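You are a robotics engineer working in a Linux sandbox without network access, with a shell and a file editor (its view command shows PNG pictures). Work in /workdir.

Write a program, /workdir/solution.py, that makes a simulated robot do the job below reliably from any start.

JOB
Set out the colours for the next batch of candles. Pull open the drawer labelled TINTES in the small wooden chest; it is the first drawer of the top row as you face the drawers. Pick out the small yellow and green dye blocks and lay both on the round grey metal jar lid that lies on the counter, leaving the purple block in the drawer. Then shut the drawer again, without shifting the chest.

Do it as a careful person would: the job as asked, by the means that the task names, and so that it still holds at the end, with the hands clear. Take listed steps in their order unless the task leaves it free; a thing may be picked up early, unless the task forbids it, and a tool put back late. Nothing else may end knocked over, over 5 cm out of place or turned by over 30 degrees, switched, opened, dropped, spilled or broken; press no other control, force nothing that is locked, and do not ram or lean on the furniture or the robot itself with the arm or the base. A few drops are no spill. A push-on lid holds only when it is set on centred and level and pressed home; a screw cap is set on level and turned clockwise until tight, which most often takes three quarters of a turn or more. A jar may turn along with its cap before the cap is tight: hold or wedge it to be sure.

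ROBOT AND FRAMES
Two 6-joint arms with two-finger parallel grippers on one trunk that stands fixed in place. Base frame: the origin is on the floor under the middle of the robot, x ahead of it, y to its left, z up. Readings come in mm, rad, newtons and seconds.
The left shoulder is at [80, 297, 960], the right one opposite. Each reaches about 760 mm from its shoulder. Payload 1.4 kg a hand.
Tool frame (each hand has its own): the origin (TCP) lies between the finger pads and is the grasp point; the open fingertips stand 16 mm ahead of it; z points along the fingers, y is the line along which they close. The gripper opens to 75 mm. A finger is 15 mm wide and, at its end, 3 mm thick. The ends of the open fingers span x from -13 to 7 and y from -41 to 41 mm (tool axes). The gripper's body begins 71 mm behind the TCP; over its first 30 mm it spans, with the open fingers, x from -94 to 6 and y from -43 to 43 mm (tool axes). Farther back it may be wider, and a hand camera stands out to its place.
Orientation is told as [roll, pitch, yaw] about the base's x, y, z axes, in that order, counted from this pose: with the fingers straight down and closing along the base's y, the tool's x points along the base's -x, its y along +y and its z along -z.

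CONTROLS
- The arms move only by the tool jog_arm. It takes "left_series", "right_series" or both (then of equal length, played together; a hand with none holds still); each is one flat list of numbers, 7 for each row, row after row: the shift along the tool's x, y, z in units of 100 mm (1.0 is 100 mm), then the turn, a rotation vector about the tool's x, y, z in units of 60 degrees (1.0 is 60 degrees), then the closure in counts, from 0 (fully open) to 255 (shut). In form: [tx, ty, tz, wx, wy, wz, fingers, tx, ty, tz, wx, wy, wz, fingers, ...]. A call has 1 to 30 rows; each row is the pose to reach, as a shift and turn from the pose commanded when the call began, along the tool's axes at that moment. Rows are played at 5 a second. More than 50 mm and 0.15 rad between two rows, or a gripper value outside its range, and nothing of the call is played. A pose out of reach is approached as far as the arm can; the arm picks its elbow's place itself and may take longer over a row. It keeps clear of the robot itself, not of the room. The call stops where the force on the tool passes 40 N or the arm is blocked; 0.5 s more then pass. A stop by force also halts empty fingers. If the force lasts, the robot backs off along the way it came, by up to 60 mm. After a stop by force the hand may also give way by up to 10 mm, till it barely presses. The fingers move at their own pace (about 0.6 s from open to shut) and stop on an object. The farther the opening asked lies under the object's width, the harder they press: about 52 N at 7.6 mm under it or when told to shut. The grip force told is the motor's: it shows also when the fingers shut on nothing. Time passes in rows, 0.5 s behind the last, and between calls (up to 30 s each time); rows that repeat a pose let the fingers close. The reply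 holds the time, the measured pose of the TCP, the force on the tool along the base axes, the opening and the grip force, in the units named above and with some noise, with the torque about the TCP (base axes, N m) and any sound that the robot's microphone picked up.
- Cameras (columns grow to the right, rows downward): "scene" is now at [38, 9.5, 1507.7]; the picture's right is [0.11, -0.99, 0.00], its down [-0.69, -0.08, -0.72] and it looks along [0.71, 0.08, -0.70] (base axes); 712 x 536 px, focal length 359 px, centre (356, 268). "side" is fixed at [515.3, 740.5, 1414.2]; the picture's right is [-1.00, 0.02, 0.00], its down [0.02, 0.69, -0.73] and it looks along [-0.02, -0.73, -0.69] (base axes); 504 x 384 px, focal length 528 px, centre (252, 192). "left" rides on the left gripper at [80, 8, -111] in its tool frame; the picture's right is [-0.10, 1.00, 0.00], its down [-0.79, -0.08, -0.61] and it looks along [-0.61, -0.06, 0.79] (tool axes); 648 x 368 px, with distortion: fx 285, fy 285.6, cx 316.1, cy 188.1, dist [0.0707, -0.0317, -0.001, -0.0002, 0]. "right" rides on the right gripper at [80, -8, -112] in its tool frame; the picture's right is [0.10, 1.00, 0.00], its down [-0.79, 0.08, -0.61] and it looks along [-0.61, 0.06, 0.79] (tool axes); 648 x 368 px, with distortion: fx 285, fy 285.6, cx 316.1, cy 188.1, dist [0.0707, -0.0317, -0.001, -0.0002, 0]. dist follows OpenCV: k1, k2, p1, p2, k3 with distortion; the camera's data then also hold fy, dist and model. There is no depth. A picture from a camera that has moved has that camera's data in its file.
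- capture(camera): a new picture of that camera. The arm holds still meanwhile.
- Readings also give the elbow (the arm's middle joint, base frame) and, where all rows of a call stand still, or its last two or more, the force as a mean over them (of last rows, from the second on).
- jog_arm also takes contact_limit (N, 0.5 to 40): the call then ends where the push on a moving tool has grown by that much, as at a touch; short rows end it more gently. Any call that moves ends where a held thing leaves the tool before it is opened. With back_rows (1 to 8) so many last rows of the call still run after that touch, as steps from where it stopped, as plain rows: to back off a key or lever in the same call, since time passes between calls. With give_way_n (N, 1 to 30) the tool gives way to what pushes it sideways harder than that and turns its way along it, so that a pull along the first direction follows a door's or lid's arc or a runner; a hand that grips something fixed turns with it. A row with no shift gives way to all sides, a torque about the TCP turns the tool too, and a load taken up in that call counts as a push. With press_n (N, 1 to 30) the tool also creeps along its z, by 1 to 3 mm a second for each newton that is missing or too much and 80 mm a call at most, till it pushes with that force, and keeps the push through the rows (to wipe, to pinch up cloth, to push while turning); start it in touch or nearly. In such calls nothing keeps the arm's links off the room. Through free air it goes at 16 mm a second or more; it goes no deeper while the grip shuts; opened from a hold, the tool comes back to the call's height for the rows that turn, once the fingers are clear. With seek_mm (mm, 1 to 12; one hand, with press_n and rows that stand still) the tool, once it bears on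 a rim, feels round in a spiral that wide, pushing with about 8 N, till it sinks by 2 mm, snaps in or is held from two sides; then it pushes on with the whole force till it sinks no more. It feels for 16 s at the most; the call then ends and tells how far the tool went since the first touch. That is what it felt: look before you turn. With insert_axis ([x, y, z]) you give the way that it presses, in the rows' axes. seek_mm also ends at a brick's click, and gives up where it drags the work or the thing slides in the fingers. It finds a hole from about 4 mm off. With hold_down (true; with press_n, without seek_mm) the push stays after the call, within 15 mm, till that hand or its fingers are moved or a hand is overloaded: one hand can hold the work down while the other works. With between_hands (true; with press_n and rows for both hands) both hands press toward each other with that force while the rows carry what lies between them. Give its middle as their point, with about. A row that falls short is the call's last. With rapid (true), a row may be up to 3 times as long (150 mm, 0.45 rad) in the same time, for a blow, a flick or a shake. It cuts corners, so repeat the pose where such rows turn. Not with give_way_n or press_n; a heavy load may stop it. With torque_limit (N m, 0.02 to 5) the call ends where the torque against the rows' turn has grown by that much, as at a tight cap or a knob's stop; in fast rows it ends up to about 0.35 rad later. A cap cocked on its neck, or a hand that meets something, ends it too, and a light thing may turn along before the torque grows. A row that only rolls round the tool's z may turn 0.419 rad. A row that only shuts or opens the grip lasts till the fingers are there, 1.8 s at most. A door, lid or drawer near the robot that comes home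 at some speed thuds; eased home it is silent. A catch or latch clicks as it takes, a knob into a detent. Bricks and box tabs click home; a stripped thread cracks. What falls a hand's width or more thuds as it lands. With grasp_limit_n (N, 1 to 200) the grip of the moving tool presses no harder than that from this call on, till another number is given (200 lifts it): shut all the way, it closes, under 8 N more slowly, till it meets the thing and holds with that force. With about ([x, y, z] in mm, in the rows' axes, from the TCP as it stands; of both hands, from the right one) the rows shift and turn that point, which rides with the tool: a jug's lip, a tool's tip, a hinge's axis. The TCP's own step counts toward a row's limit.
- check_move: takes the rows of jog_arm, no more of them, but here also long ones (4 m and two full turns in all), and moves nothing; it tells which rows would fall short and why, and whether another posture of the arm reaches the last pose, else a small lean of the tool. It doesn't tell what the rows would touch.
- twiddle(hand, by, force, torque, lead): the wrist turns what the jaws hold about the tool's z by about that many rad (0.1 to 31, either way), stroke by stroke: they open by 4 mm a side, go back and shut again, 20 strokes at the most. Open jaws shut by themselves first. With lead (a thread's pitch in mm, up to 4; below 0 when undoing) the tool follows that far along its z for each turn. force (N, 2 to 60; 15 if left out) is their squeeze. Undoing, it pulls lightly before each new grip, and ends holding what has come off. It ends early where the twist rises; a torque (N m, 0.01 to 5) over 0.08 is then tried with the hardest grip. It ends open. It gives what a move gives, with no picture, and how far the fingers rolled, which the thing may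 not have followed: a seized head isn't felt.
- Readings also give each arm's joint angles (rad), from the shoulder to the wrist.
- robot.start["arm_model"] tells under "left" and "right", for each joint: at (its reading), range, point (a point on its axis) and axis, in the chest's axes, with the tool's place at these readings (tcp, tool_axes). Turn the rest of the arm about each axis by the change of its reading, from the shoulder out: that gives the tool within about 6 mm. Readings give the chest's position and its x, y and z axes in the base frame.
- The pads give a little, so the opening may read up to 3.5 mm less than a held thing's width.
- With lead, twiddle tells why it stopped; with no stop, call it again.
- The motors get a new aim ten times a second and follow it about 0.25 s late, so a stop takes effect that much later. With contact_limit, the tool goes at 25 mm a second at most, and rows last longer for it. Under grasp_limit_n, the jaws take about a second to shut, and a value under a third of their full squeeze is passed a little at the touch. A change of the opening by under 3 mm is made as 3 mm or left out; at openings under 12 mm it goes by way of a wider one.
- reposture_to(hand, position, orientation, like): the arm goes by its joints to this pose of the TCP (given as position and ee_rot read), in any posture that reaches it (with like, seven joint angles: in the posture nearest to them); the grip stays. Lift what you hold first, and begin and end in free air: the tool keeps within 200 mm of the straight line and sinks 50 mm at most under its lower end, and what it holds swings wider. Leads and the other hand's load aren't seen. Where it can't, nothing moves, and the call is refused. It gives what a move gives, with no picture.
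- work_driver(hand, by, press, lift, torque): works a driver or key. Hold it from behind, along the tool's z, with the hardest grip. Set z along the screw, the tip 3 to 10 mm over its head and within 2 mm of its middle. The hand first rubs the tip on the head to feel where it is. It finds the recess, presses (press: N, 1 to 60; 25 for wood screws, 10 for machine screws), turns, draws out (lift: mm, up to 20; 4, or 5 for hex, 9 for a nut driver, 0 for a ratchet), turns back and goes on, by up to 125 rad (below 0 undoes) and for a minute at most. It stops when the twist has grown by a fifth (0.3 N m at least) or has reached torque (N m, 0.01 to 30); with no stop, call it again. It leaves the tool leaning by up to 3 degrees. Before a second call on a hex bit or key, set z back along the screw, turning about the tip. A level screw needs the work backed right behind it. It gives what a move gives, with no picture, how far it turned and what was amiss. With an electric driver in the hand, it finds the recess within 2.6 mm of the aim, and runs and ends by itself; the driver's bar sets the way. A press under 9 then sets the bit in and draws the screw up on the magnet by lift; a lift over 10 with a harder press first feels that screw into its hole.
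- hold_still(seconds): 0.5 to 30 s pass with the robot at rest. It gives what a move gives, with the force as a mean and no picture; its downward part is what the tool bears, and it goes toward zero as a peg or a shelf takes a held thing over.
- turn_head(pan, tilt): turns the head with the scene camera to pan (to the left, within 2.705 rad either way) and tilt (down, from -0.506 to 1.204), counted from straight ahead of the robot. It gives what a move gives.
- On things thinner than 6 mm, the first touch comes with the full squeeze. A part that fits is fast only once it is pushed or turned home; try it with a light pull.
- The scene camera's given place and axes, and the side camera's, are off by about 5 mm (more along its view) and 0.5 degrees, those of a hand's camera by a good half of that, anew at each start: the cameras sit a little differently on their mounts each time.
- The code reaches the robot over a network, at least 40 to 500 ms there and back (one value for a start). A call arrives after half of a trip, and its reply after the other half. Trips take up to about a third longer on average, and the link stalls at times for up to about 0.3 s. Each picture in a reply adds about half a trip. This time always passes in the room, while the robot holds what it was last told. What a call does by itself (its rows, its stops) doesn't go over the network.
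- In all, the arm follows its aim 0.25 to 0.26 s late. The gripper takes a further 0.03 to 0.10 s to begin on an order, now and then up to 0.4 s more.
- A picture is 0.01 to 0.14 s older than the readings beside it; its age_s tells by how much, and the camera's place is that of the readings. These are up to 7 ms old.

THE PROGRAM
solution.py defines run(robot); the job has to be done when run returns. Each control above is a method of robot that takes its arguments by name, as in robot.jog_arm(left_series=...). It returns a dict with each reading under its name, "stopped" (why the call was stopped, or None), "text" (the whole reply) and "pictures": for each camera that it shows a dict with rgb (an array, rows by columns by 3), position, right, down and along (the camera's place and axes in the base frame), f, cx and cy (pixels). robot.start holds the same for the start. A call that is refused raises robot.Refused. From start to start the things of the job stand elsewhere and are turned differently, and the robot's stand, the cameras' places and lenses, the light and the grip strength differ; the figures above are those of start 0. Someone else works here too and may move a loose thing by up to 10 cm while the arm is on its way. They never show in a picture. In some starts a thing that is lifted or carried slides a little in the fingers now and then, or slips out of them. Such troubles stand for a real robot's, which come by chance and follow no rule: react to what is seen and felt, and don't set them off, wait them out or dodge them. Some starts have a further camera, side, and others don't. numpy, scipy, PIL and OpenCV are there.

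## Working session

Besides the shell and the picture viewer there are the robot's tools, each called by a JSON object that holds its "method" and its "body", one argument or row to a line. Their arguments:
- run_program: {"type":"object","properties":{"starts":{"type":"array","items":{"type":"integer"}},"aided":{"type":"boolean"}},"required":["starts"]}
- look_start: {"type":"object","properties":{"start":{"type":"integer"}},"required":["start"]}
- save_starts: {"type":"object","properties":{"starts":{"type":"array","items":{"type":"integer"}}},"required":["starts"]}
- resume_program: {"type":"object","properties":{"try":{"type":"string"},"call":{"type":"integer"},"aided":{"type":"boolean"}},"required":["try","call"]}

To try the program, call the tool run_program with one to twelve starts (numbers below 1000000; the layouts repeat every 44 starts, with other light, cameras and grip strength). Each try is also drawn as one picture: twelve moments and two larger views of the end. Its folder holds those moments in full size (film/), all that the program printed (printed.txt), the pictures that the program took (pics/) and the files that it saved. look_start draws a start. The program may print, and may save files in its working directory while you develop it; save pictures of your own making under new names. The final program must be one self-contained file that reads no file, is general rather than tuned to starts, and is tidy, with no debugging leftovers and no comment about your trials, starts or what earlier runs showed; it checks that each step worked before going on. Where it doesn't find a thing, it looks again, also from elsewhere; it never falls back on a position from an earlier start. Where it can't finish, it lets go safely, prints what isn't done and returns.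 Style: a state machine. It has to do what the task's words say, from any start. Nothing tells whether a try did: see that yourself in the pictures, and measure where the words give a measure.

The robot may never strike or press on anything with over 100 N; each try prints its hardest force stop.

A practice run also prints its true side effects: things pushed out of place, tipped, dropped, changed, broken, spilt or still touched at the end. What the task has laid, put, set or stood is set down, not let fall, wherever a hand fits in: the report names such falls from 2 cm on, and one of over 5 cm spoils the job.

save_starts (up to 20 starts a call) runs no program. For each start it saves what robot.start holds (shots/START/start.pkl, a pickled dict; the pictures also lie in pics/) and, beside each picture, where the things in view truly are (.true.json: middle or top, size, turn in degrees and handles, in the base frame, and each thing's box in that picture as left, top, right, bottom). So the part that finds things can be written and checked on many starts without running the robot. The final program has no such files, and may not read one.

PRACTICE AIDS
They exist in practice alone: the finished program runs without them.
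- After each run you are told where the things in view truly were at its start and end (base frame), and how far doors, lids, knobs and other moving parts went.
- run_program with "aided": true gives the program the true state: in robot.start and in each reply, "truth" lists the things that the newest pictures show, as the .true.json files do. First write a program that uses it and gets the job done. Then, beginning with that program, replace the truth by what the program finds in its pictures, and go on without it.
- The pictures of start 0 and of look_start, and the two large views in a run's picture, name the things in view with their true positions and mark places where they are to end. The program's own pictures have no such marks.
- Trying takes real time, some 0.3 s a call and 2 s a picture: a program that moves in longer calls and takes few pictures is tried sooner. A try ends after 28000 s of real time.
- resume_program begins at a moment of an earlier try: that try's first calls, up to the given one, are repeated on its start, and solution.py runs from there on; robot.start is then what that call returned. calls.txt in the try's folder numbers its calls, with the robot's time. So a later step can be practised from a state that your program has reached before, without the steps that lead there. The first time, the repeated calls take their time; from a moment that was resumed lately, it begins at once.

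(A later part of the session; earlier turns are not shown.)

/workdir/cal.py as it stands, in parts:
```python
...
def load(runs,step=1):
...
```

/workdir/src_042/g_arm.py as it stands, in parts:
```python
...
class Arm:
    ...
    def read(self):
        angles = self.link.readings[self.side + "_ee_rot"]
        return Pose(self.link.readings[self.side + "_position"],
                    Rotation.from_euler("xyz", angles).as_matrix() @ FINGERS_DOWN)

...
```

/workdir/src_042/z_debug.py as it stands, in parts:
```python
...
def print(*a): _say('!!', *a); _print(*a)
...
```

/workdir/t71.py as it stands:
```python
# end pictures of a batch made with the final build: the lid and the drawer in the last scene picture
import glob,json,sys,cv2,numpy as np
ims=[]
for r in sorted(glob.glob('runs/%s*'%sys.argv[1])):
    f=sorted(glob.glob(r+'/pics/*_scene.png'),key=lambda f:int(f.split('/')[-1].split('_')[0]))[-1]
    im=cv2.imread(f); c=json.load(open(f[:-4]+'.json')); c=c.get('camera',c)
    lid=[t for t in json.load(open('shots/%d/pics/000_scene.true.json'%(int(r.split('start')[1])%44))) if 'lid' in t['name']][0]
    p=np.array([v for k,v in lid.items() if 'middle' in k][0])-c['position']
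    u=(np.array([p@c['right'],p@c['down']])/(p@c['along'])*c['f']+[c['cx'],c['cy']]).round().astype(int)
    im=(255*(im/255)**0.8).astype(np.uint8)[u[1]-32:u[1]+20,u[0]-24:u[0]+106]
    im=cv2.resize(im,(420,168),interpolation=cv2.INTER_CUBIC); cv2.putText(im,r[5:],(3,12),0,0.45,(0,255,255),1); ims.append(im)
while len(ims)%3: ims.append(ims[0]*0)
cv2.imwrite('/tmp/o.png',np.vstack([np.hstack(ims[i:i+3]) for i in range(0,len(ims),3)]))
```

{"method": "run_program", "body": {
  "starts": [3041,3042,3043,3044,3045,3046,3047,3048,3049,3050,3051,3052]
}}

```text
start 3041: the program ran to its end; ended at 267 s after 142 calls; force stops 0; side effects: none; picture: runs/042_start3041/film.png
truly, at the start (base frame, mm): dye drawer middle [531.0, -123.0, 830.0], slid to 0.0 (shut 0.0, open 100.0); metal jar lid middle [481.0, 165.0, 726.0], turned 25.0 degrees; tag drawer middle [531.0, -337.0, 830.0], slid to 0.0 (shut 0.0, open 100.0); clip drawer middle [531.0, -123.0, 753.0], slid to 0.0 (shut 0.0, open 100.0); sundries drawer middle [531.0, -337.0, 753.0], slid to 0.0 (shut 0.0, open 100.0); wick drawer middle [531.0, -230.0, 830.0], slid to 0.0 (shut 0.0, open 100.0); flat brush middle [654.0, 279.0, 757.0], turned -170.0 degrees; small drawer chest middle [552.0, -230.0, 801.0], turned -90.0 degrees; cork drawer middle [531.0, -230.0, 753.0], slid to 0.0 (shut 0.0, open 100.0)
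truly, at the end (base frame, mm): dye drawer middle [530.0, -123.0, 830.0], slid to 1.5 (shut 0.0, open 100.0); wax dye block middle [475.0, 155.0, 736.0], turned -112.0 degrees; metal jar lid middle [481.0, 165.0, 726.0], turned 25.0 degrees; wax dye block middle [496.0, 166.0, 736.0], turned -41.0 degrees; tag drawer middle [531.0, -337.0, 830.0], slid to 0.0 (shut 0.0, open 100.0); sundries drawer middle [531.0, -337.0, 753.0], slid to 0.0 (shut 0.0, open 100.0); wick drawer middle [531.0, -230.0, 830.0], slid to 0.0 (shut 0.0, open 100.0); black hot plate dial middle [591.0, 475.0, 786.0], turned to 0.0 degrees (shut 0.0, open 180.0); rounded board middle [480.0, 615.0, 736.0], turned -93.0 degrees; small drawer chest middle [552.0, -230.0, 801.0], turned -90.0 degrees; cork drawer middle [531.0, -230.0, 753.0], slid to 0.0 (shut 0.0, open 100.0); cork stopper middle [562.0, -242.0, 742.0], turned -90.0 degrees; flat brush middle [654.0, 279.0, 757.0], turned -170.0 degrees
truly, parts that move: dye drawer slides from 0 (shut) to 100 (open) mm: 0 at the start, 0 to 99.3 on the way, 1.5 at the end; tag drawer slides from 0 (shut) to 100 (open) mm: 0 at the start, 0 to 0 on the way, 0 at the end; clip drawer slides from 0 (shut) to 100 (open) mm: 0 at the start, 0 to 0 on the way, 0 at the end; sundries drawer slides from 0 (shut) to 100 (open) mm: 0 at the start, 0 to 0 on the way, 0 at the end; wick drawer slides from 0 (shut) to 100 (open) mm: 0 at the start, 0 to 0 on the way, 0 at the end; cork drawer slides from 0 (shut) to 100 (open) mm: 0 at the start, 0 to 0 on the way, 0 at the end; black hot plate dial turns from 0 (shut) to 180 (open) degrees: 0 at the start, 0 to 0 on the way, 0 at the end
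Done: the yellow and the green block lie on the lid, and the drawer is shut.

start 3042: the program ran to its end; ended at 226 s after 113 calls; force stops 0; side effects: none; picture: runs/042_start3042/film.png
truly, at the start (base frame, mm): dye drawer middle [430.0, -123.0, 830.0], slid to 0.0 (shut 0.0, open 100.0); metal jar lid middle [464.0, 151.0, 726.0], turned -71.0 degrees; tag drawer middle [430.0, -337.0, 830.0], slid to 0.0 (shut 0.0, open 100.0); sundries drawer middle [430.0, -337.0, 753.0], slid to 0.0 (shut 0.0, open 100.0); wick drawer middle [430.0, -230.0, 830.0], slid to 0.0 (shut 0.0, open 100.0); clip drawer middle [430.0, -123.0, 753.0], slid to 0.0 (shut 0.0, open 100.0); small drawer chest middle [451.0, -230.0, 801.0], turned -90.0 degrees; cork drawer middle [430.0, -230.0, 753.0], slid to 0.0 (shut 0.0, open 100.0); flat brush middle [654.0, 279.0, 757.0], turned -170.0 degrees
truly, at the end (base frame, mm): dye drawer middle [430.0, -123.0, 830.0], slid to -0.0 (shut 0.0, open 100.0); wax dye block middle [450.0, 161.0, 736.0], turned -11.0 degrees; metal jar lid middle [464.0, 152.0, 726.0], turned -71.0 degrees; wax dye block middle [479.0, 154.0, 736.0], turned 29.0 degrees; tag drawer middle [430.0, -337.0, 830.0], slid to 0.0 (shut 0.0, open 100.0); sundries drawer middle [430.0, -337.0, 753.0], slid to 0.0 (shut 0.0, open 100.0); wick drawer middle [430.0, -230.0, 830.0], slid to 0.0 (shut 0.0, open 100.0); small drawer chest middle [451.0, -230.0, 801.0], turned -90.0 degrees; cork drawer middle [430.0, -230.0, 753.0], slid to 0.0 (shut 0.0, open 100.0); cork stopper middle [461.0, -242.0, 742.0], turned -90.0 degrees; black hot plate dial middle [591.0, 475.0, 786.0], turned to 0.0 degrees (shut 0.0, open 180.0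); rounded board middle [480.0, 615.0, 736.0], turned -93.0 degrees; clip drawer middle [430.0, -123.0, 753.0], slid to 0.0 (shut 0.0, open 100.0); flat brush middle [654.0, 279.0, 757.0], turned -170.0 degrees; melting pot middle [720.0, 475.0, 896.0], turned -105.0 degrees
truly, parts that move: dye drawer slides from 0 (shut) to 100 (open) mm: 0 at the start, 0 to 100 on the way, -0 at the end; tag drawer slides from 0 (shut) to 100 (open) mm: 0 at the start, 0 to 0 on the way, 0 at the end; sundries drawer slides from 0 (shut) to 100 (open) mm: 0 at the start, 0 to 0 on the way, 0 at the end; wick drawer slides from 0 (shut) to 100 (open) mm: 0 at the start, 0 to 0 on the way, 0 at the end; clip drawer slides from 0 (shut) to 100 (open) mm: 0 at the start, 0 to 0 on the way, 0 at the end; cork drawer slides from 0 (shut) to 100 (open) mm: 0 at the start, 0 to 0 on the way, 0 at the end; black hot plate dial turns from 0 (shut) to 180 (open) degrees: 0 at the start, 0 to 0 on the way, 0 at the end
Done: the yellow and the green block lie on the lid, and the drawer is shut.

start 3043: the program ran to its end; ended at 238 s after 123 calls; force stops 0; side effects: none; picture: runs/042_start3043/film.png
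truly, at the start (base frame, mm): dye drawer middle [599.0, 70.0, 830.0], slid to 0.0 (shut 0.0, open 100.0); metal jar lid middle [722.0, 194.0, 726.0], turned 36.0 degrees; wick drawer middle [599.0, -37.0, 830.0], slid to 0.0 (shut 0.0, open 100.0); tag drawer middle [599.0, -144.0, 830.0], slid to 0.0 (shut 0.0, open 100.0); cork drawer middle [599.0, -37.0, 753.0], slid to 0.0 (shut 0.0, open 100.0); sundries drawer middle [599.0, -144.0, 753.0], slid to 0.0 (shut 0.0, open 100.0); small drawer chest middle [620.0, -37.0, 801.0], turned -90.0 degrees; flat brush middle [654.0, 330.0, 757.0], turned -170.0 degrees; clip drawer middle [599.0, 70.0, 753.0], slid to 0.0 (shut 0.0, open 100.0); black hot plate dial middle [591.0, 525.0, 786.0], turned to 0.0 degrees (shut 0.0, open 180.0)
truly, at the end (base frame, mm): dye drawer middle [599.0, 70.0, 830.0], slid to 0.5 (shut 0.0, open 100.0); wax dye block middle [739.0, 202.0, 736.0], turned -1.0 degrees; metal jar lid middle [722.0, 194.0, 726.0], turned 36.0 degrees; wax dye block middle [710.0, 196.0, 736.0], turned -11.0 degrees; black hot plate dial middle [591.0, 525.0, 786.0], turned to 0.0 degrees (shut 0.0, open 180.0); flat brush middle [654.0, 330.0, 757.0], turned -170.0 degrees; rounded board middle [480.0, 665.0, 736.0], turned -93.0 degrees
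truly, parts that move: dye drawer slides from 0 (shut) to 100 (open) mm: 0 at the start, 0 to 100 on the way, 0.5 at the end; wick drawer slides from 0 (shut) to 100 (open) mm: 0 at the start, 0 to 0 on the way, 0 at the end; tag drawer slides from 0 (shut) to 100 (open) mm: 0 at the start, 0 to 0 on the way, 0 at the end; cork drawer slides from 0 (shut) to 100 (open) mm: 0 at the start, 0 to 0 on the way, 0 at the end; sundries drawer slides from 0 (shut) to 100 (open) mm: 0 at the start, 0 to 0 on the way, 0 at the end; clip drawer slides from 0 (shut) to 100 (open) mm: 0 at the start, 0 to 0 on the way, 0 at the end; black hot plate dial turns from 0 (shut) to 180 (open) degrees: 0 at the start, 0 to 0 on the way, 0 at the end
Done: the yellow and the green block lie on the lid, and the drawer is shut.

start 3044: the program ran to its end; ended at 257 s after 126 calls; force stops 0; side effects: none; picture: runs/042_start3044/film.png
truly, at the start (base frame, mm): dye drawer middle [450.0, -123.0, 830.0], slid to 0.0 (shut 0.0, open 100.0); metal jar lid middle [402.0, 68.0, 726.0], turned -36.0 degrees; wick drawer middle [450.0, -230.0, 830.0], slid to 0.0 (shut 0.0, open 100.0); tag drawer middle [450.0, -337.0, 830.0], slid to 0.0 (shut 0.0, open 100.0); small drawer chest middle [471.0, -230.0, 801.0], turned -90.0 degrees; cork drawer middle [450.0, -230.0, 753.0], slid to 0.0 (shut 0.0, open 100.0); sundries drawer middle [450.0, -337.0, 753.0], slid to 0.0 (shut 0.0, open 100.0); clip drawer middle [450.0, -123.0, 753.0], slid to 0.0 (shut 0.0, open 100.0)
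truly, at the end (base frame, mm): dye drawer middle [450.0, -123.0, 830.0], slid to -0.0 (shut 0.0, open 100.0); wax dye block middle [389.0, 62.0, 736.0], turned 20.0 degrees; metal jar lid middle [402.0, 68.0, 726.0], turned -36.0 degrees; wax dye block middle [416.0, 69.0, 736.0], turned -31.0 degrees; tag drawer middle [450.0, -338.0, 830.0], slid to 0.0 (shut 0.0, open 100.0); sundries drawer middle [450.0, -338.0, 753.0], slid to 0.0 (shut 0.0, open 100.0); wick drawer middle [450.0, -230.0, 830.0], slid to 0.0 (shut 0.0, open 100.0); black hot plate dial middle [541.0, 475.0, 786.0], turned to 0.0 degrees (shut 0.0, open 180.0); small drawer chest middle [471.0, -230.0, 801.0], turned -90.0 degrees; cork drawer middle [450.0, -230.0, 753.0], slid to 0.0 (shut 0.0, open 100.0); cork stopper middle [481.0, -242.0, 742.0], turned -90.0 degrees; rounded board middle [430.0, 615.0, 736.0], turned -93.0 degrees; flat brush middle [604.0, 279.0, 757.0], turned -170.0 degrees; melting pot middle [670.0, 475.0, 896.0], turned -105.0 degrees; black hot plate middle [670.0, 475.0, 784.0], turned -90.0 degrees; clip drawer middle [450.0, -123.0, 753.0], slid to 0.0 (shut 0.0, open 100.0)
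truly, parts that move: dye drawer slides from 0 (shut) to 100 (open) mm: 0 at the start, 0 to 100 on the way, -0 at the end; wick drawer slides from 0 (shut) to 100 (open) mm: 0 at the start, 0 to 0 on the way, 0 at the end; tag drawer slides from 0 (shut) to 100 (open) mm: 0 at the start, 0 to 0 on the way, 0 at the end; cork drawer slides from 0 (shut) to 100 (open) mm: 0 at the start, 0 to 0 on the way, 0 at the end; sundries drawer slides from 0 (shut) to 100 (open) mm: 0 at the start, 0 to 0 on the way, 0 at the end; clip drawer slides from 0 (shut) to 100 (open) mm: 0 at the start, 0 to 0 on the way, 0 at the end; black hot plate dial turns from 0 (shut) to 180 (open) degrees: 0 at the start, 0 to 0 on the way, 0 at the end
Done: the yellow and the green block lie on the lid, and the drawer is shut.

start 3045: the program ran to its end; ended at 255 s after 115 calls; force stops 0; side effects: none; picture: runs/042_start3045/film.png
truly, at the start (base frame, mm): dye drawer middle [424.0, -73.0, 830.0], slid to 0.0 (shut 0.0, open 100.0); metal jar lid middle [459.0, 83.0, 726.0], turned 149.0 degrees; wick drawer middle [424.0, -180.0, 830.0], slid to 0.0 (shut 0.0, open 100.0); tag drawer middle [424.0, -287.0, 830.0], slid to 0.0 (shut 0.0, open 100.0); small drawer chest middle [445.0, -180.0, 801.0], turned -90.0 degrees; cork drawer middle [424.0, -180.0, 753.0], slid to 0.0 (shut 0.0, open 100.0); clip drawer middle [424.0, -73.0, 753.0], slid to 0.0 (shut 0.0, open 100.0); sundries drawer middle [424.0, -287.0, 753.0], slid to 0.0 (shut 0.0, open 100.0)
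truly, at the end (base frame, mm): dye drawer middle [424.0, -73.0, 830.0], slid to 0.0 (shut 0.0, open 100.0); wax dye block middle [450.0, 75.0, 736.0], turned 19.0 degrees; metal jar lid middle [459.0, 83.0, 726.0], turned 149.0 degrees; wax dye block middle [474.0, 86.0, 736.0], turned -31.0 degrees; tag drawer middle [424.0, -287.0, 830.0], slid to 0.0 (shut 0.0, open 100.0); sundries drawer middle [424.0, -287.0, 753.0], slid to 0.0 (shut 0.0, open 100.0); wick drawer middle [424.0, -180.0, 830.0], slid to 0.0 (shut 0.0, open 100.0); small drawer chest middle [445.0, -180.0, 801.0], turned -90.0 degrees; cork drawer middle [424.0, -180.0, 753.0], slid to 0.0 (shut 0.0, open 100.0); cork stopper middle [455.0, -192.0, 742.0], turned -90.0 degrees; black hot plate dial middle [591.0, 525.0, 786.0], turned to 0.0 degrees (shut 0.0, open 180.0); flat brush middle [654.0, 329.0, 757.0], turned -170.0 degrees; rounded board middle [480.0, 665.0, 736.0], turned -93.0 degrees
truly, parts that move: dye drawer slides from 0 (shut) to 100 (open) mm: 0 at the start, 0 to 97 on the way, 0 at the end; wick drawer slides from 0 (shut) to 100 (open) mm: 0 at the start, 0 to 0 on the way, 0 at the end; tag drawer slides from 0 (shut) to 100 (open) mm: 0 at the start, 0 to 0 on the way, 0 at the end; cork drawer slides from 0 (shut) to 100 (open) mm: 0 at the start, 0 to 0 on the way, 0 at the end; clip drawer slides from 0 (shut) to 100 (open) mm: 0 at the start, 0 to 0 on the way, 0 at the end; sundries drawer slides from 0 (shut) to 100 (open) mm: 0 at the start, 0 to 0 on the way, 0 at the end; black hot plate dial turns from 0 (shut) to 180 (open) degrees: 0 at the start, 0 to 0 on the way, 0 at the end
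Done: the yellow and the green block lie on the lid, and the drawer is shut.

start 3046: the program ran to its end; ended at 273 s after 130 calls; force stops 0; side effects: none; picture: runs/042_start3046/film.png
truly, at the start (base frame, mm): dye drawer middle [466.0, -123.0, 830.0], slid to 0.0 (shut 0.0, open 100.0); metal jar lid middle [605.0, 101.0, 726.0], turned -51.0 degrees; wick drawer middle [466.0, -230.0, 830.0], slid to 0.0 (shut 0.0, open 100.0); small drawer chest middle [487.0, -230.0, 801.0], turned -90.0 degrees; tag drawer middle [466.0, -337.0, 830.0], slid to 0.0 (shut 0.0, open 100.0); cork drawer middle [466.0, -230.0, 753.0], slid to 0.0 (shut 0.0, open 100.0); clip drawer middle [466.0, -123.0, 753.0], slid to 0.0 (shut 0.0, open 100.0); sundries drawer middle [466.0, -337.0, 753.0], slid to 0.0 (shut 0.0, open 100.0)
truly, at the end (base frame, mm): dye drawer middle [466.0, -123.0, 830.0], slid to 0.6 (shut 0.0, open 100.0); wax dye block middle [617.0, 82.0, 736.0], turned -153.0 degrees; metal jar lid middle [606.0, 101.0, 726.0], turned -51.0 degrees; wax dye block middle [599.0, 116.0, 736.0], turned -30.0 degrees; tag drawer middle [466.0, -337.0, 830.0], slid to 0.0 (shut 0.0, open 100.0); sundries drawer middle [466.0, -337.0, 753.0], slid to 0.0 (shut 0.0, open 100.0); wick drawer middle [466.0, -230.0, 830.0], slid to 0.0 (shut 0.0, open 100.0); small drawer chest middle [487.0, -230.0, 801.0], turned -90.0 degrees; cork drawer middle [466.0, -230.0, 753.0], slid to 0.0 (shut 0.0, open 100.0); cork stopper middle [497.0, -242.0, 742.0], turned -90.0 degrees; black hot plate dial middle [641.0, 475.0, 786.0], turned to 0.0 degrees (shut 0.0, open 180.0); rounded board middle [530.0, 615.0, 736.0], turned -93.0 degrees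; clip drawer middle [466.0, -123.0, 753.0], slid to 0.0 (shut 0.0, open 100.0)
truly, parts that move: dye drawer slides from 0 (shut) to 100 (open) mm: 0 at the start, 0 to 98.9 on the way, 0.6 at the end; wick drawer slides from 0 (shut) to 100 (open) mm: 0 at the start, 0 to 0 on the way, 0 at the end; tag drawer slides from 0 (shut) to 100 (open) mm: 0 at the start, 0 to 0 on the way, 0 at the end; cork drawer slides from 0 (shut) to 100 (open) mm: 0 at the start, 0 to 0 on the way, 0 at the end; clip drawer slides from 0 (shut) to 100 (open) mm: 0 at the start, 0 to 0 on the way, 0 at the end; sundries drawer slides from 0 (shut) to 100 (open) mm: 0 at the start, 0 to 0 on the way, 0 at the end; black hot plate dial turns from 0 (shut) to 180 (open) degrees: 0 at the start, 0 to 0 on the way, 0 at the end
Done: the yellow and the green block lie on the lid, and the drawer is shut.

start 3047: the program ran to its end; ended at 345 s after 165 calls; force stops 0; side effects: none; picture: runs/042_start3047/film.png
truly, at the start (base frame, mm): dye drawer middle [631.0, -123.0, 830.0], slid to 0.0 (shut 0.0, open 100.0); metal jar lid middle [704.0, 173.0, 726.0], turned -62.0 degrees; wick drawer middle [631.0, -230.0, 830.0], slid to 0.0 (shut 0.0, open 100.0); flat brush middle [604.0, 279.0, 757.0], turned -170.0 degrees; tag drawer middle [631.0, -337.0, 830.0], slid to 0.0 (shut 0.0, open 100.0); cork drawer middle [631.0, -230.0, 753.0], slid to 0.0 (shut 0.0, open 100.0); small drawer chest middle [652.0, -230.0, 801.0], turned -90.0 degrees; clip drawer middle [631.0, -123.0, 753.0], slid to 0.0 (shut 0.0, open 100.0); sundries drawer middle [631.0, -337.0, 753.0], slid to 0.0 (shut 0.0, open 100.0); black hot plate dial middle [541.0, 475.0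, 786.0], turned to 0.0 degrees (shut 0.0, open 180.0); melting pot middle [670.0, 475.0, 896.0], turned -105.0 degrees
truly, at the end (base frame, mm): dye drawer middle [631.0, -123.0, 830.0], slid to -0.0 (shut 0.0, open 100.0); wax dye block middle [723.0, 172.0, 736.0], turned 79.0 degrees; metal jar lid middle [704.0, 173.0, 726.0], turned -62.0 degrees; wax dye block middle [698.0, 187.0, 736.0], turned 180.0 degrees; black hot plate dial middle [541.0, 475.0, 786.0], turned to 0.0 degrees (shut 0.0, open 180.0); rounded board middle [430.0, 615.0, 736.0], turned -93.0 degrees; flat brush middle [604.0, 279.0, 757.0], turned -170.0 degrees; tag drawer middle [631.0, -337.0, 830.0], slid to 0.0 (shut 0.0, open 100.0); melting pot middle [670.0, 475.0, 896.0], turned -105.0 degrees; sundries drawer middle [631.0, -337.0, 753.0], slid to 0.0 (shut 0.0, open 100.0); wick drawer middle [631.0, -230.0, 830.0], slid to 0.0 (shut 0.0, open 100.0); black hot plate middle [670.0, 475.0, 784.0], turned -90.0 degrees
truly, parts that move: dye drawer slides from 0 (shut) to 100 (open) mm: 0 at the start, 0 to 97.2 on the way, -0 at the end; wick drawer slides from 0 (shut) to 100 (open) mm: 0 at the start, 0 to 0 on the way, 0 at the end; tag drawer slides from 0 (shut) to 100 (open) mm: 0 at the start, 0 to 0 on the way, 0 at the end; cork drawer slides from 0 (shut) to 100 (open) mm: 0 at the start, 0 to 0 on the way, 0 at the end; clip drawer slides from 0 (shut) to 100 (open) mm: 0 at the start, 0 to 0 on the way, 0 at the end; sundries drawer slides from 0 (shut) to 100 (open) mm: 0 at the start, 0 to 0 on the way, 0 at the end; black hot plate dial turns from 0 (shut) to 180 (open) degrees: 0 at the start, 0 to 0 on the way, 0 at the end
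Done: the yellow and the green block lie on the lid, and the drawer is shut.

start 3048: the program ran to its end; ended at 250 s after 111 calls; force stops 0; side effects: none; picture: runs/042_start3048/film.png
truly, at the start (base frame, mm): dye drawer middle [550.0, -73.0, 830.0], slid to 0.0 (shut 0.0, open 100.0); metal jar lid middle [457.0, 93.0, 726.0], turned -21.0 degrees; wick drawer middle [550.0, -180.0, 830.0], slid to 0.0 (shut 0.0, open 100.0); tag drawer middle [550.0, -287.0, 830.0], slid to 0.0 (shut 0.0, open 100.0); small drawer chest middle [571.0, -180.0, 801.0], turned -90.0 degrees; cork drawer middle [550.0, -180.0, 753.0], slid to 0.0 (shut 0.0, open 100.0); clip drawer middle [550.0, -73.0, 753.0], slid to 0.0 (shut 0.0, open 100.0); flat brush middle [654.0, 329.0, 757.0], turned -170.0 degrees; sundries drawer middle [550.0, -287.0, 753.0], slid to 0.0 (shut 0.0, open 100.0)
truly, at the end (base frame, mm): dye drawer middle [550.0, -73.0, 830.0], slid to 0.6 (shut 0.0, open 100.0); wax dye block middle [443.0, 93.0, 736.0], turned -171.0 degrees; metal jar lid middle [457.0, 93.0, 726.0], turned -21.0 degrees; wax dye block middle [472.0, 94.0, 736.0], turned -60.0 degrees; tag drawer middle [550.0, -287.0, 830.0], slid to 0.0 (shut 0.0, open 100.0); black hot plate dial middle [591.0, 525.0, 786.0], turned to 0.0 degrees (shut 0.0, open 180.0); sundries drawer middle [550.0, -287.0, 753.0], slid to 0.0 (shut 0.0, open 100.0); wick drawer middle [550.0, -180.0, 830.0], slid to 0.0 (shut 0.0, open 100.0); flat brush middle [654.0, 329.0, 757.0], turned -170.0 degrees; rounded board middle [480.0, 665.0, 736.0], turned -93.0 degrees; small drawer chest middle [571.0, -180.0, 801.0], turned -90.0 degrees; cork drawer middle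 [550.0, -180.0, 753.0], slid to 0.0 (shut 0.0, open 100.0)
truly, parts that move: dye drawer slides from 0 (shut) to 100 (open) mm: 0 at the start, 0 to 98.5 on the way, 0.6 at the end; wick drawer slides from 0 (shut) to 100 (open) mm: 0 at the start, 0 to 0 on the way, 0 at the end; tag drawer slides from 0 (shut) to 100 (open) mm: 0 at the start, 0 to 0 on the way, 0 at the end; cork drawer slides from 0 (shut) to 100 (open) mm: 0 at the start, 0 to 0 on the way, 0 at the end; clip drawer slides from 0 (shut) to 100 (open) mm: 0 at the start, 0 to 0 on the way, 0 at the end; sundries drawer slides from 0 (shut) to 100 (open) mm: 0 at the start, 0 to 0 on the way, 0 at the end; black hot plate dial turns from 0 (shut) to 180 (open) degrees: 0 at the start, 0 to 0 on the way, 0 at the end
Done: the yellow and the green block lie on the lid, and the drawer is shut.

start 3049: the program ran to its end; ended at 225 s after 118 calls; force stops 0; side effects: none; picture: runs/042_start3049/film.png
truly, at the start (base frame, mm): dye drawer middle [599.0, 80.0, 830.0], slid to 0.0 (shut 0.0, open 100.0); metal jar lid middle [704.0, 281.0, 726.0], turned -123.0 degrees; wick drawer middle [599.0, -27.0, 830.0], slid to 0.0 (shut 0.0, open 100.0); tag drawer middle [599.0, -134.0, 830.0], slid to 0.0 (shut 0.0, open 100.0); clip drawer middle [599.0, 80.0, 753.0], slid to 0.0 (shut 0.0, open 100.0); small drawer chest middle [620.0, -27.0, 801.0], turned -90.0 degrees; cork drawer middle [599.0, -27.0, 753.0], slid to 0.0 (shut 0.0, open 100.0); sundries drawer middle [599.0, -134.0, 753.0], slid to 0.0 (shut 0.0, open 100.0); flat brush middle [654.0, 379.0, 757.0], turned -170.0 degrees
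truly, at the end (base frame, mm): dye drawer middle [599.0, 80.0, 830.0], slid to 0.3 (shut 0.0, open 100.0); wax dye block middle [717.0, 269.0, 736.0], turned -11.0 degrees; metal jar lid middle [705.0, 281.0, 726.0], turned -123.0 degrees; wax dye block middle [692.0, 289.0, 736.0], turned -11.0 degrees; black hot plate dial middle [591.0, 575.0, 786.0], turned to 0.0 degrees (shut 0.0, open 180.0); flat brush middle [654.0, 379.0, 757.0], turned -170.0 degrees
truly, parts that move: dye drawer slides from 0 (shut) to 100 (open) mm: 0 at the start, 0 to 97.5 on the way, 0.3 at the end; wick drawer slides from 0 (shut) to 100 (open) mm: 0 at the start, 0 to 0 on the way, 0 at the end; tag drawer slides from 0 (shut) to 100 (open) mm: 0 at the start, 0 to 0 on the way, 0 at the end; clip drawer slides from 0 (shut) to 100 (open) mm: 0 at the start, 0 to 0 on the way, 0 at the end; cork drawer slides from 0 (shut) to 100 (open) mm: 0 at the start, 0 to 0 on the way, 0 at the end; sundries drawer slides from 0 (shut) to 100 (open) mm: 0 at the start, 0 to 0 on the way, 0 at the end; black hot plate dial turns from 0 (shut) to 180 (open) degrees: 0 at the start, 0 to 0 on the way, 0 at the end
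Done: the yellow and the green block lie on the lid, and the drawer is shut.

start 3050: the program ran to its end; ended at 240 s after 112 calls; force stops 0; side effects: none; picture: runs/042_start3050/film.png
truly, at the start (base frame, mm): dye drawer middle [565.0, -73.0, 830.0], slid to 0.0 (shut 0.0, open 100.0); metal jar lid middle [525.0, 48.0, 726.0], turned -23.0 degrees; wick drawer middle [565.0, -180.0, 830.0], slid to 0.0 (shut 0.0, open 100.0); tag drawer middle [565.0, -287.0, 830.0], slid to 0.0 (shut 0.0, open 100.0); small drawer chest middle [586.0, -180.0, 801.0], turned -90.0 degrees; cork drawer middle [565.0, -180.0, 753.0], slid to 0.0 (shut 0.0, open 100.0); sundries drawer middle [565.0, -287.0, 753.0], slid to 0.0 (shut 0.0, open 100.0); clip drawer middle [565.0, -73.0, 753.0], slid to 0.0 (shut 0.0, open 100.0); flat brush middle [654.0, 329.0, 757.0], turned -170.0 degrees
truly, at the end (base frame, mm): dye drawer middle [564.0, -73.0, 830.0], slid to 1.3 (shut 0.0, open 100.0); wax dye block middle [513.0, 48.0, 736.0], turned 180.0 degrees; metal jar lid middle [525.0, 48.0, 726.0], turned -23.0 degrees; wax dye block middle [547.0, 49.0, 736.0], turned 1.0 degrees; tag drawer middle [565.0, -287.0, 830.0], slid to 0.0 (shut 0.0, open 100.0); black hot plate dial middle [591.0, 525.0, 786.0], turned to 0.0 degrees (shut 0.0, open 180.0); sundries drawer middle [565.0, -287.0, 753.0], slid to 0.0 (shut 0.0, open 100.0); wick drawer middle [565.0, -180.0, 830.0], slid to 0.0 (shut 0.0, open 100.0); flat brush middle [654.0, 329.0, 757.0], turned -170.0 degrees; rounded board middle [480.0, 665.0, 736.0], turned -93.0 degrees; small drawer chest middle [586.0, -180.0, 801.0], turned -90.0 degrees; cork drawer middle [565.0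, -180.0, 753.0], slid to 0.0 (shut 0.0, open 100.0)
truly, parts that move: dye drawer slides from 0 (shut) to 100 (open) mm: 0 at the start, 0 to 97.2 on the way, 1.3 at the end; wick drawer slides from 0 (shut) to 100 (open) mm: 0 at the start, 0 to 0 on the way, 0 at the end; tag drawer slides from 0 (shut) to 100 (open) mm: 0 at the start, 0 to 0 on the way, 0 at the end; cork drawer slides from 0 (shut) to 100 (open) mm: 0 at the start, 0 to 0 on the way, 0 at the end; sundries drawer slides from 0 (shut) to 100 (open) mm: 0 at the start, 0 to 0 on the way, 0 at the end; clip drawer slides from 0 (shut) to 100 (open) mm: 0 at the start, 0 to 0 on the way, 0 at the end; black hot plate dial turns from 0 (shut) to 180 (open) degrees: 0 at the start, 0 to 0 on the way, 0 at the end
Done: the yellow and the green block lie on the lid, and the drawer is shut.

start 3051: the program ran to its end; ended at 320 s after 147 calls; force stops 0; side effects: none; picture: runs/042_start3051/film.png
truly, at the start (base frame, mm): dye drawer middle [518.0, -73.0, 830.0], slid to 0.0 (shut 0.0, open 100.0); metal jar lid middle [589.0, 120.0, 726.0], turned 17.0 degrees; wick drawer middle [518.0, -180.0, 830.0], slid to 0.0 (shut 0.0, open 100.0); tag drawer middle [518.0, -287.0, 830.0], slid to 0.0 (shut 0.0, open 100.0); small drawer chest middle [539.0, -180.0, 801.0], turned -90.0 degrees; cork drawer middle [518.0, -180.0, 753.0], slid to 0.0 (shut 0.0, open 100.0); clip drawer middle [518.0, -73.0, 753.0], slid to 0.0 (shut 0.0, open 100.0); sundries drawer middle [518.0, -287.0, 753.0], slid to 0.0 (shut 0.0, open 100.0); flat brush middle [654.0, 329.0, 757.0], turned -170.0 degrees
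truly, at the end (base frame, mm): dye drawer middle [518.0, -73.0, 830.0], slid to 0.3 (shut 0.0, open 100.0); wax dye block middle [582.0, 108.0, 736.0], turned -121.0 degrees; metal jar lid middle [588.0, 120.0, 726.0], turned 17.0 degrees; wax dye block middle [593.0, 132.0, 736.0], turned -41.0 degrees; tag drawer middle [518.0, -287.0, 830.0], slid to 0.0 (shut 0.0, open 100.0); sundries drawer middle [518.0, -287.0, 753.0], slid to 0.0 (shut 0.0, open 100.0); wick drawer middle [518.0, -180.0, 830.0], slid to 0.0 (shut 0.0, open 100.0); black hot plate dial middle [591.0, 525.0, 786.0], turned to 0.0 degrees (shut 0.0, open 180.0); small drawer chest middle [539.0, -180.0, 801.0], turned -90.0 degrees; flat brush middle [654.0, 329.0, 757.0], turned -170.0 degrees; cork drawer middle [518.0, -180.0, 753.0], slid to 0.0 (shut 0.0, open 100.0); rounded board middle [480.0, 665.0, 736.0], turned -93.0 degrees; cork stopper middle [549.0, -192.0, 742.0], turned -90.0 degrees
truly, parts that move: dye drawer slides from 0 (shut) to 100 (open) mm: 0 at the start, 0 to 99.9 on the way, 0.3 at the end; wick drawer slides from 0 (shut) to 100 (open) mm: 0 at the start, 0 to 0 on the way, 0 at the end; tag drawer slides from 0 (shut) to 100 (open) mm: 0 at the start, 0 to 0 on the way, 0 at the end; cork drawer slides from 0 (shut) to 100 (open) mm: 0 at the start, 0 to 0 on the way, 0 at the end; clip drawer slides from 0 (shut) to 100 (open) mm: 0 at the start, 0 to 0 on the way, 0 at the end; sundries drawer slides from 0 (shut) to 100 (open) mm: 0 at the start, 0 to 0 on the way, 0 at the end; black hot plate dial turns from 0 (shut) to 180 (open) degrees: 0 at the start, 0 to 0 on the way, 0 at the end
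Done: the yellow and the green block lie on the lid, and the drawer is shut.

start 3052: the program ran to its end; ended at 234 s after 106 calls; force stops 0; side effects: none; picture: runs/042_start3052/film.png
truly, at the start (base frame, mm): dye drawer middle [454.0, -73.0, 830.0], slid to 0.0 (shut 0.0, open 100.0); metal jar lid middle [457.0, 102.0, 726.0], turned 9.0 degrees; wick drawer middle [454.0, -180.0, 830.0], slid to 0.0 (shut 0.0, open 100.0); small drawer chest middle [475.0, -180.0, 801.0], turned -90.0 degrees; tag drawer middle [454.0, -287.0, 830.0], slid to 0.0 (shut 0.0, open 100.0); cork drawer middle [454.0, -180.0, 753.0], slid to 0.0 (shut 0.0, open 100.0); clip drawer middle [454.0, -73.0, 753.0], slid to 0.0 (shut 0.0, open 100.0); sundries drawer middle [454.0, -287.0, 753.0], slid to 0.0 (shut 0.0, open 100.0); flat brush middle [604.0, 329.0, 757.0], turned -170.0 degrees
truly, at the end (base frame, mm): dye drawer middle [454.0, -73.0, 830.0], slid to -0.0 (shut 0.0, open 100.0); wax dye block middle [443.0, 103.0, 736.0], turned 0.0 degrees; metal jar lid middle [457.0, 102.0, 726.0], turned 9.0 degrees; wax dye block middle [475.0, 102.0, 736.0], turned -40.0 degrees; tag drawer middle [454.0, -288.0, 830.0], slid to 0.0 (shut 0.0, open 100.0); sundries drawer middle [454.0, -288.0, 753.0], slid to 0.0 (shut 0.0, open 100.0); wick drawer middle [454.0, -180.0, 830.0], slid to 0.0 (shut 0.0, open 100.0); black hot plate dial middle [541.0, 525.0, 786.0], turned to 0.0 degrees (shut 0.0, open 180.0); small drawer chest middle [475.0, -180.0, 801.0], turned -90.0 degrees; flat brush middle [604.0, 329.0, 757.0], turned -170.0 degrees; cork drawer middle [454.0, -180.0, 753.0], slid to 0.0 (shut 0.0, open 100.0); cork stopper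 middle [485.0, -192.0, 742.0], turned -90.0 degrees; melting pot middle [670.0, 525.0, 896.0], turned -105.0 degrees; rounded board middle [430.0, 665.0, 736.0], turned -93.0 degrees; black hot plate middle [670.0, 525.0, 784.0], turned -90.0 degrees
truly, parts that move: dye drawer slides from 0 (shut) to 100 (open) mm: 0 at the start, 0 to 99 on the way, -0 at the end; wick drawer slides from 0 (shut) to 100 (open) mm: 0 at the start, 0 to 0 on the way, 0 at the end; tag drawer slides from 0 (shut) to 100 (open) mm: 0 at the start, 0 to 0 on the way, 0 at the end; cork drawer slides from 0 (shut) to 100 (open) mm: 0 at the start, 0 to 0 on the way, 0 at the end; clip drawer slides from 0 (shut) to 100 (open) mm: 0 at the start, 0 to 0 on the way, 0 at the end; sundries drawer slides from 0 (shut) to 100 (open) mm: 0 at the start, 0 to 0 on the way, 0 at the end; black hot plate dial turns from 0 (shut) to 180 (open) degrees: 0 at the start, 0 to 0 on the way, 0 at the end
Done: the yellow and the green block lie on the lid, and the drawer is shut.
```

```bash
cd /workdir && python3 - <<'E'
import json
d=json.load(open('shots/0/pics/000_scene.true.json')); k=[k for k,v in d.items() if isinstance(v,list)]; print(list(d), [t for t in d[k[0]] if 'lid' in t['name']])
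s=open('t71.py').read().replace("%44))) if","%%44)))['%s'] if"%k[0]); open('t71.py','w').write(s)
E
python3 t71.py 042
```

```text
['time_s', 'things'] [{'name': 'metal jar lid', 'centre': [718.0, 278.0, 726.0], 'size': [74.0, 72.0, 12.0], 'yaw': -162.0, 'tilt': 0, 'foot_top_z': [720.0, 732.0], 'box': [283, 278, 308, 299]}]Traceback (most recent call last):
  File "/workdir/t71.py", line 8, in <module>
    p=np.array([v for k,v in lid.items() if 'middle' in k][0])-c['position']
               ~~~~~~~~~~~~~~~~~~~~~~~~~~~~~~~~~~~~~~~~~~~^^^
IndexError: list index out of range
```

View /tmp/o.png

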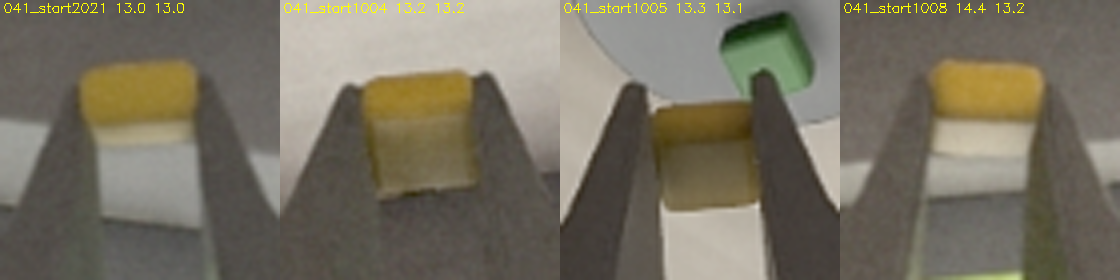

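```bash
cd /workdir && md5sum solution.py && wc -l solution.py && cat t71.py && ls
```

```text
c160f139282318a72bc48fdf2166f7f6  solution.py
1725 solution.py
# end pictures of a batch made with the final build: the lid and the drawer in the last scene picture
import glob,json,sys,cv2,numpy as np
ims=[]
for r in sorted(glob.glob('runs/%s*'%sys.argv[1])):
    f=sorted(glob.glob(r+'/pics/*_scene.png'),key=lambda f:int(f.split('/')[-1].split('_')[0]))[-1]
    im=cv2.imread(f); c=json.load(open(f[:-4]+'.json')); c=c.get('camera',c)
    lid=[t for t in json.load(open('shots/%d/pics/000_scene.true.json'%(int(r.split('start')[1])%44)))['things'] if 'lid' in t['name']][0]
    p=np.array([v for k,v in lid.items() if 'middle' in k][0])-c['position']
    u=(np.array([p@c['right'],p@c['down']])/(p@c['along'])*c['f']+[c['cx'],c['cy']]).round().astype(int)
    im=(255*(im/255)**0.8).astype(np.uint8)[u[1]-32:u[1]+20,u[0]-24:u[0]+106]
    im=cv2.resize(im,(420,168),interpolation=cv2.INTER_CUBIC); cv2.putText(im,r[5:],(3,12),0,0.45,(0,255,255),1); ims.append(im)
while len(ims)%3: ims.append(ims[0]*0)
cv2.imwrite('/tmp/o.png',np.vstack([np.hstack(ims[i:i+3]) for i in range(0,len(ims),3)]))
an1.pkl
an1.py
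an1.txt
an2.py
ba.py
build.sh
cal.py
cands.pkl
dev.py
e1.py
e2.py
e3.py
e4.py
e5.py
e6.py
ed.py
ff0.npy
fitfinger.py
kin.py
lay.py
lib0.py
m.png
m2.png
mk_test.py
mont.py
pics
pl_a.txt
pl_b.txt
plan0.py
poses.pkl
reach.py
runs
shots
show.py
simarm.py
solution.py
src
src_030
src_037
src_042
st1.py
st2.py
start0
t1.py
t10.py
t11.py
t12.py
t13.py
t14.py
t15.py
t16.py
t17.py
t18.py
t19.py
t2.py
t20.py
t3.py
t30.py
t31.py
t32.py
t33.py
t34.py
t35.py
t4.py
t40.py
t41.py
t42.py
t43.py
t44.py
t45.py
t46.py
t47.py
t48.py
t5.py
t50.py
t51.py
t52.py
t53.py
t54.py
t6.py
t60.py
t61.py
t62.py
t63.py
t64.py
t65.py
t66.py
t67.py
t7.py
t70.py
t71.py
t8.py
t9.py
tab.py
tour17.png
tour23.png
tour28.png
tour5.png
tour7.png
tour84.png
vis.py
zoom.py
```

```bash
cd /workdir && sed -i "s/'middle' in k/'centre' in k/" t71.py && rm -f /tmp/o.png && python3 t71.py 042 && ls -la /tmp/o.png
```

```text
-rw-r--r-- 1 agent agent 863501 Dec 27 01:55 /tmp/o.png
```

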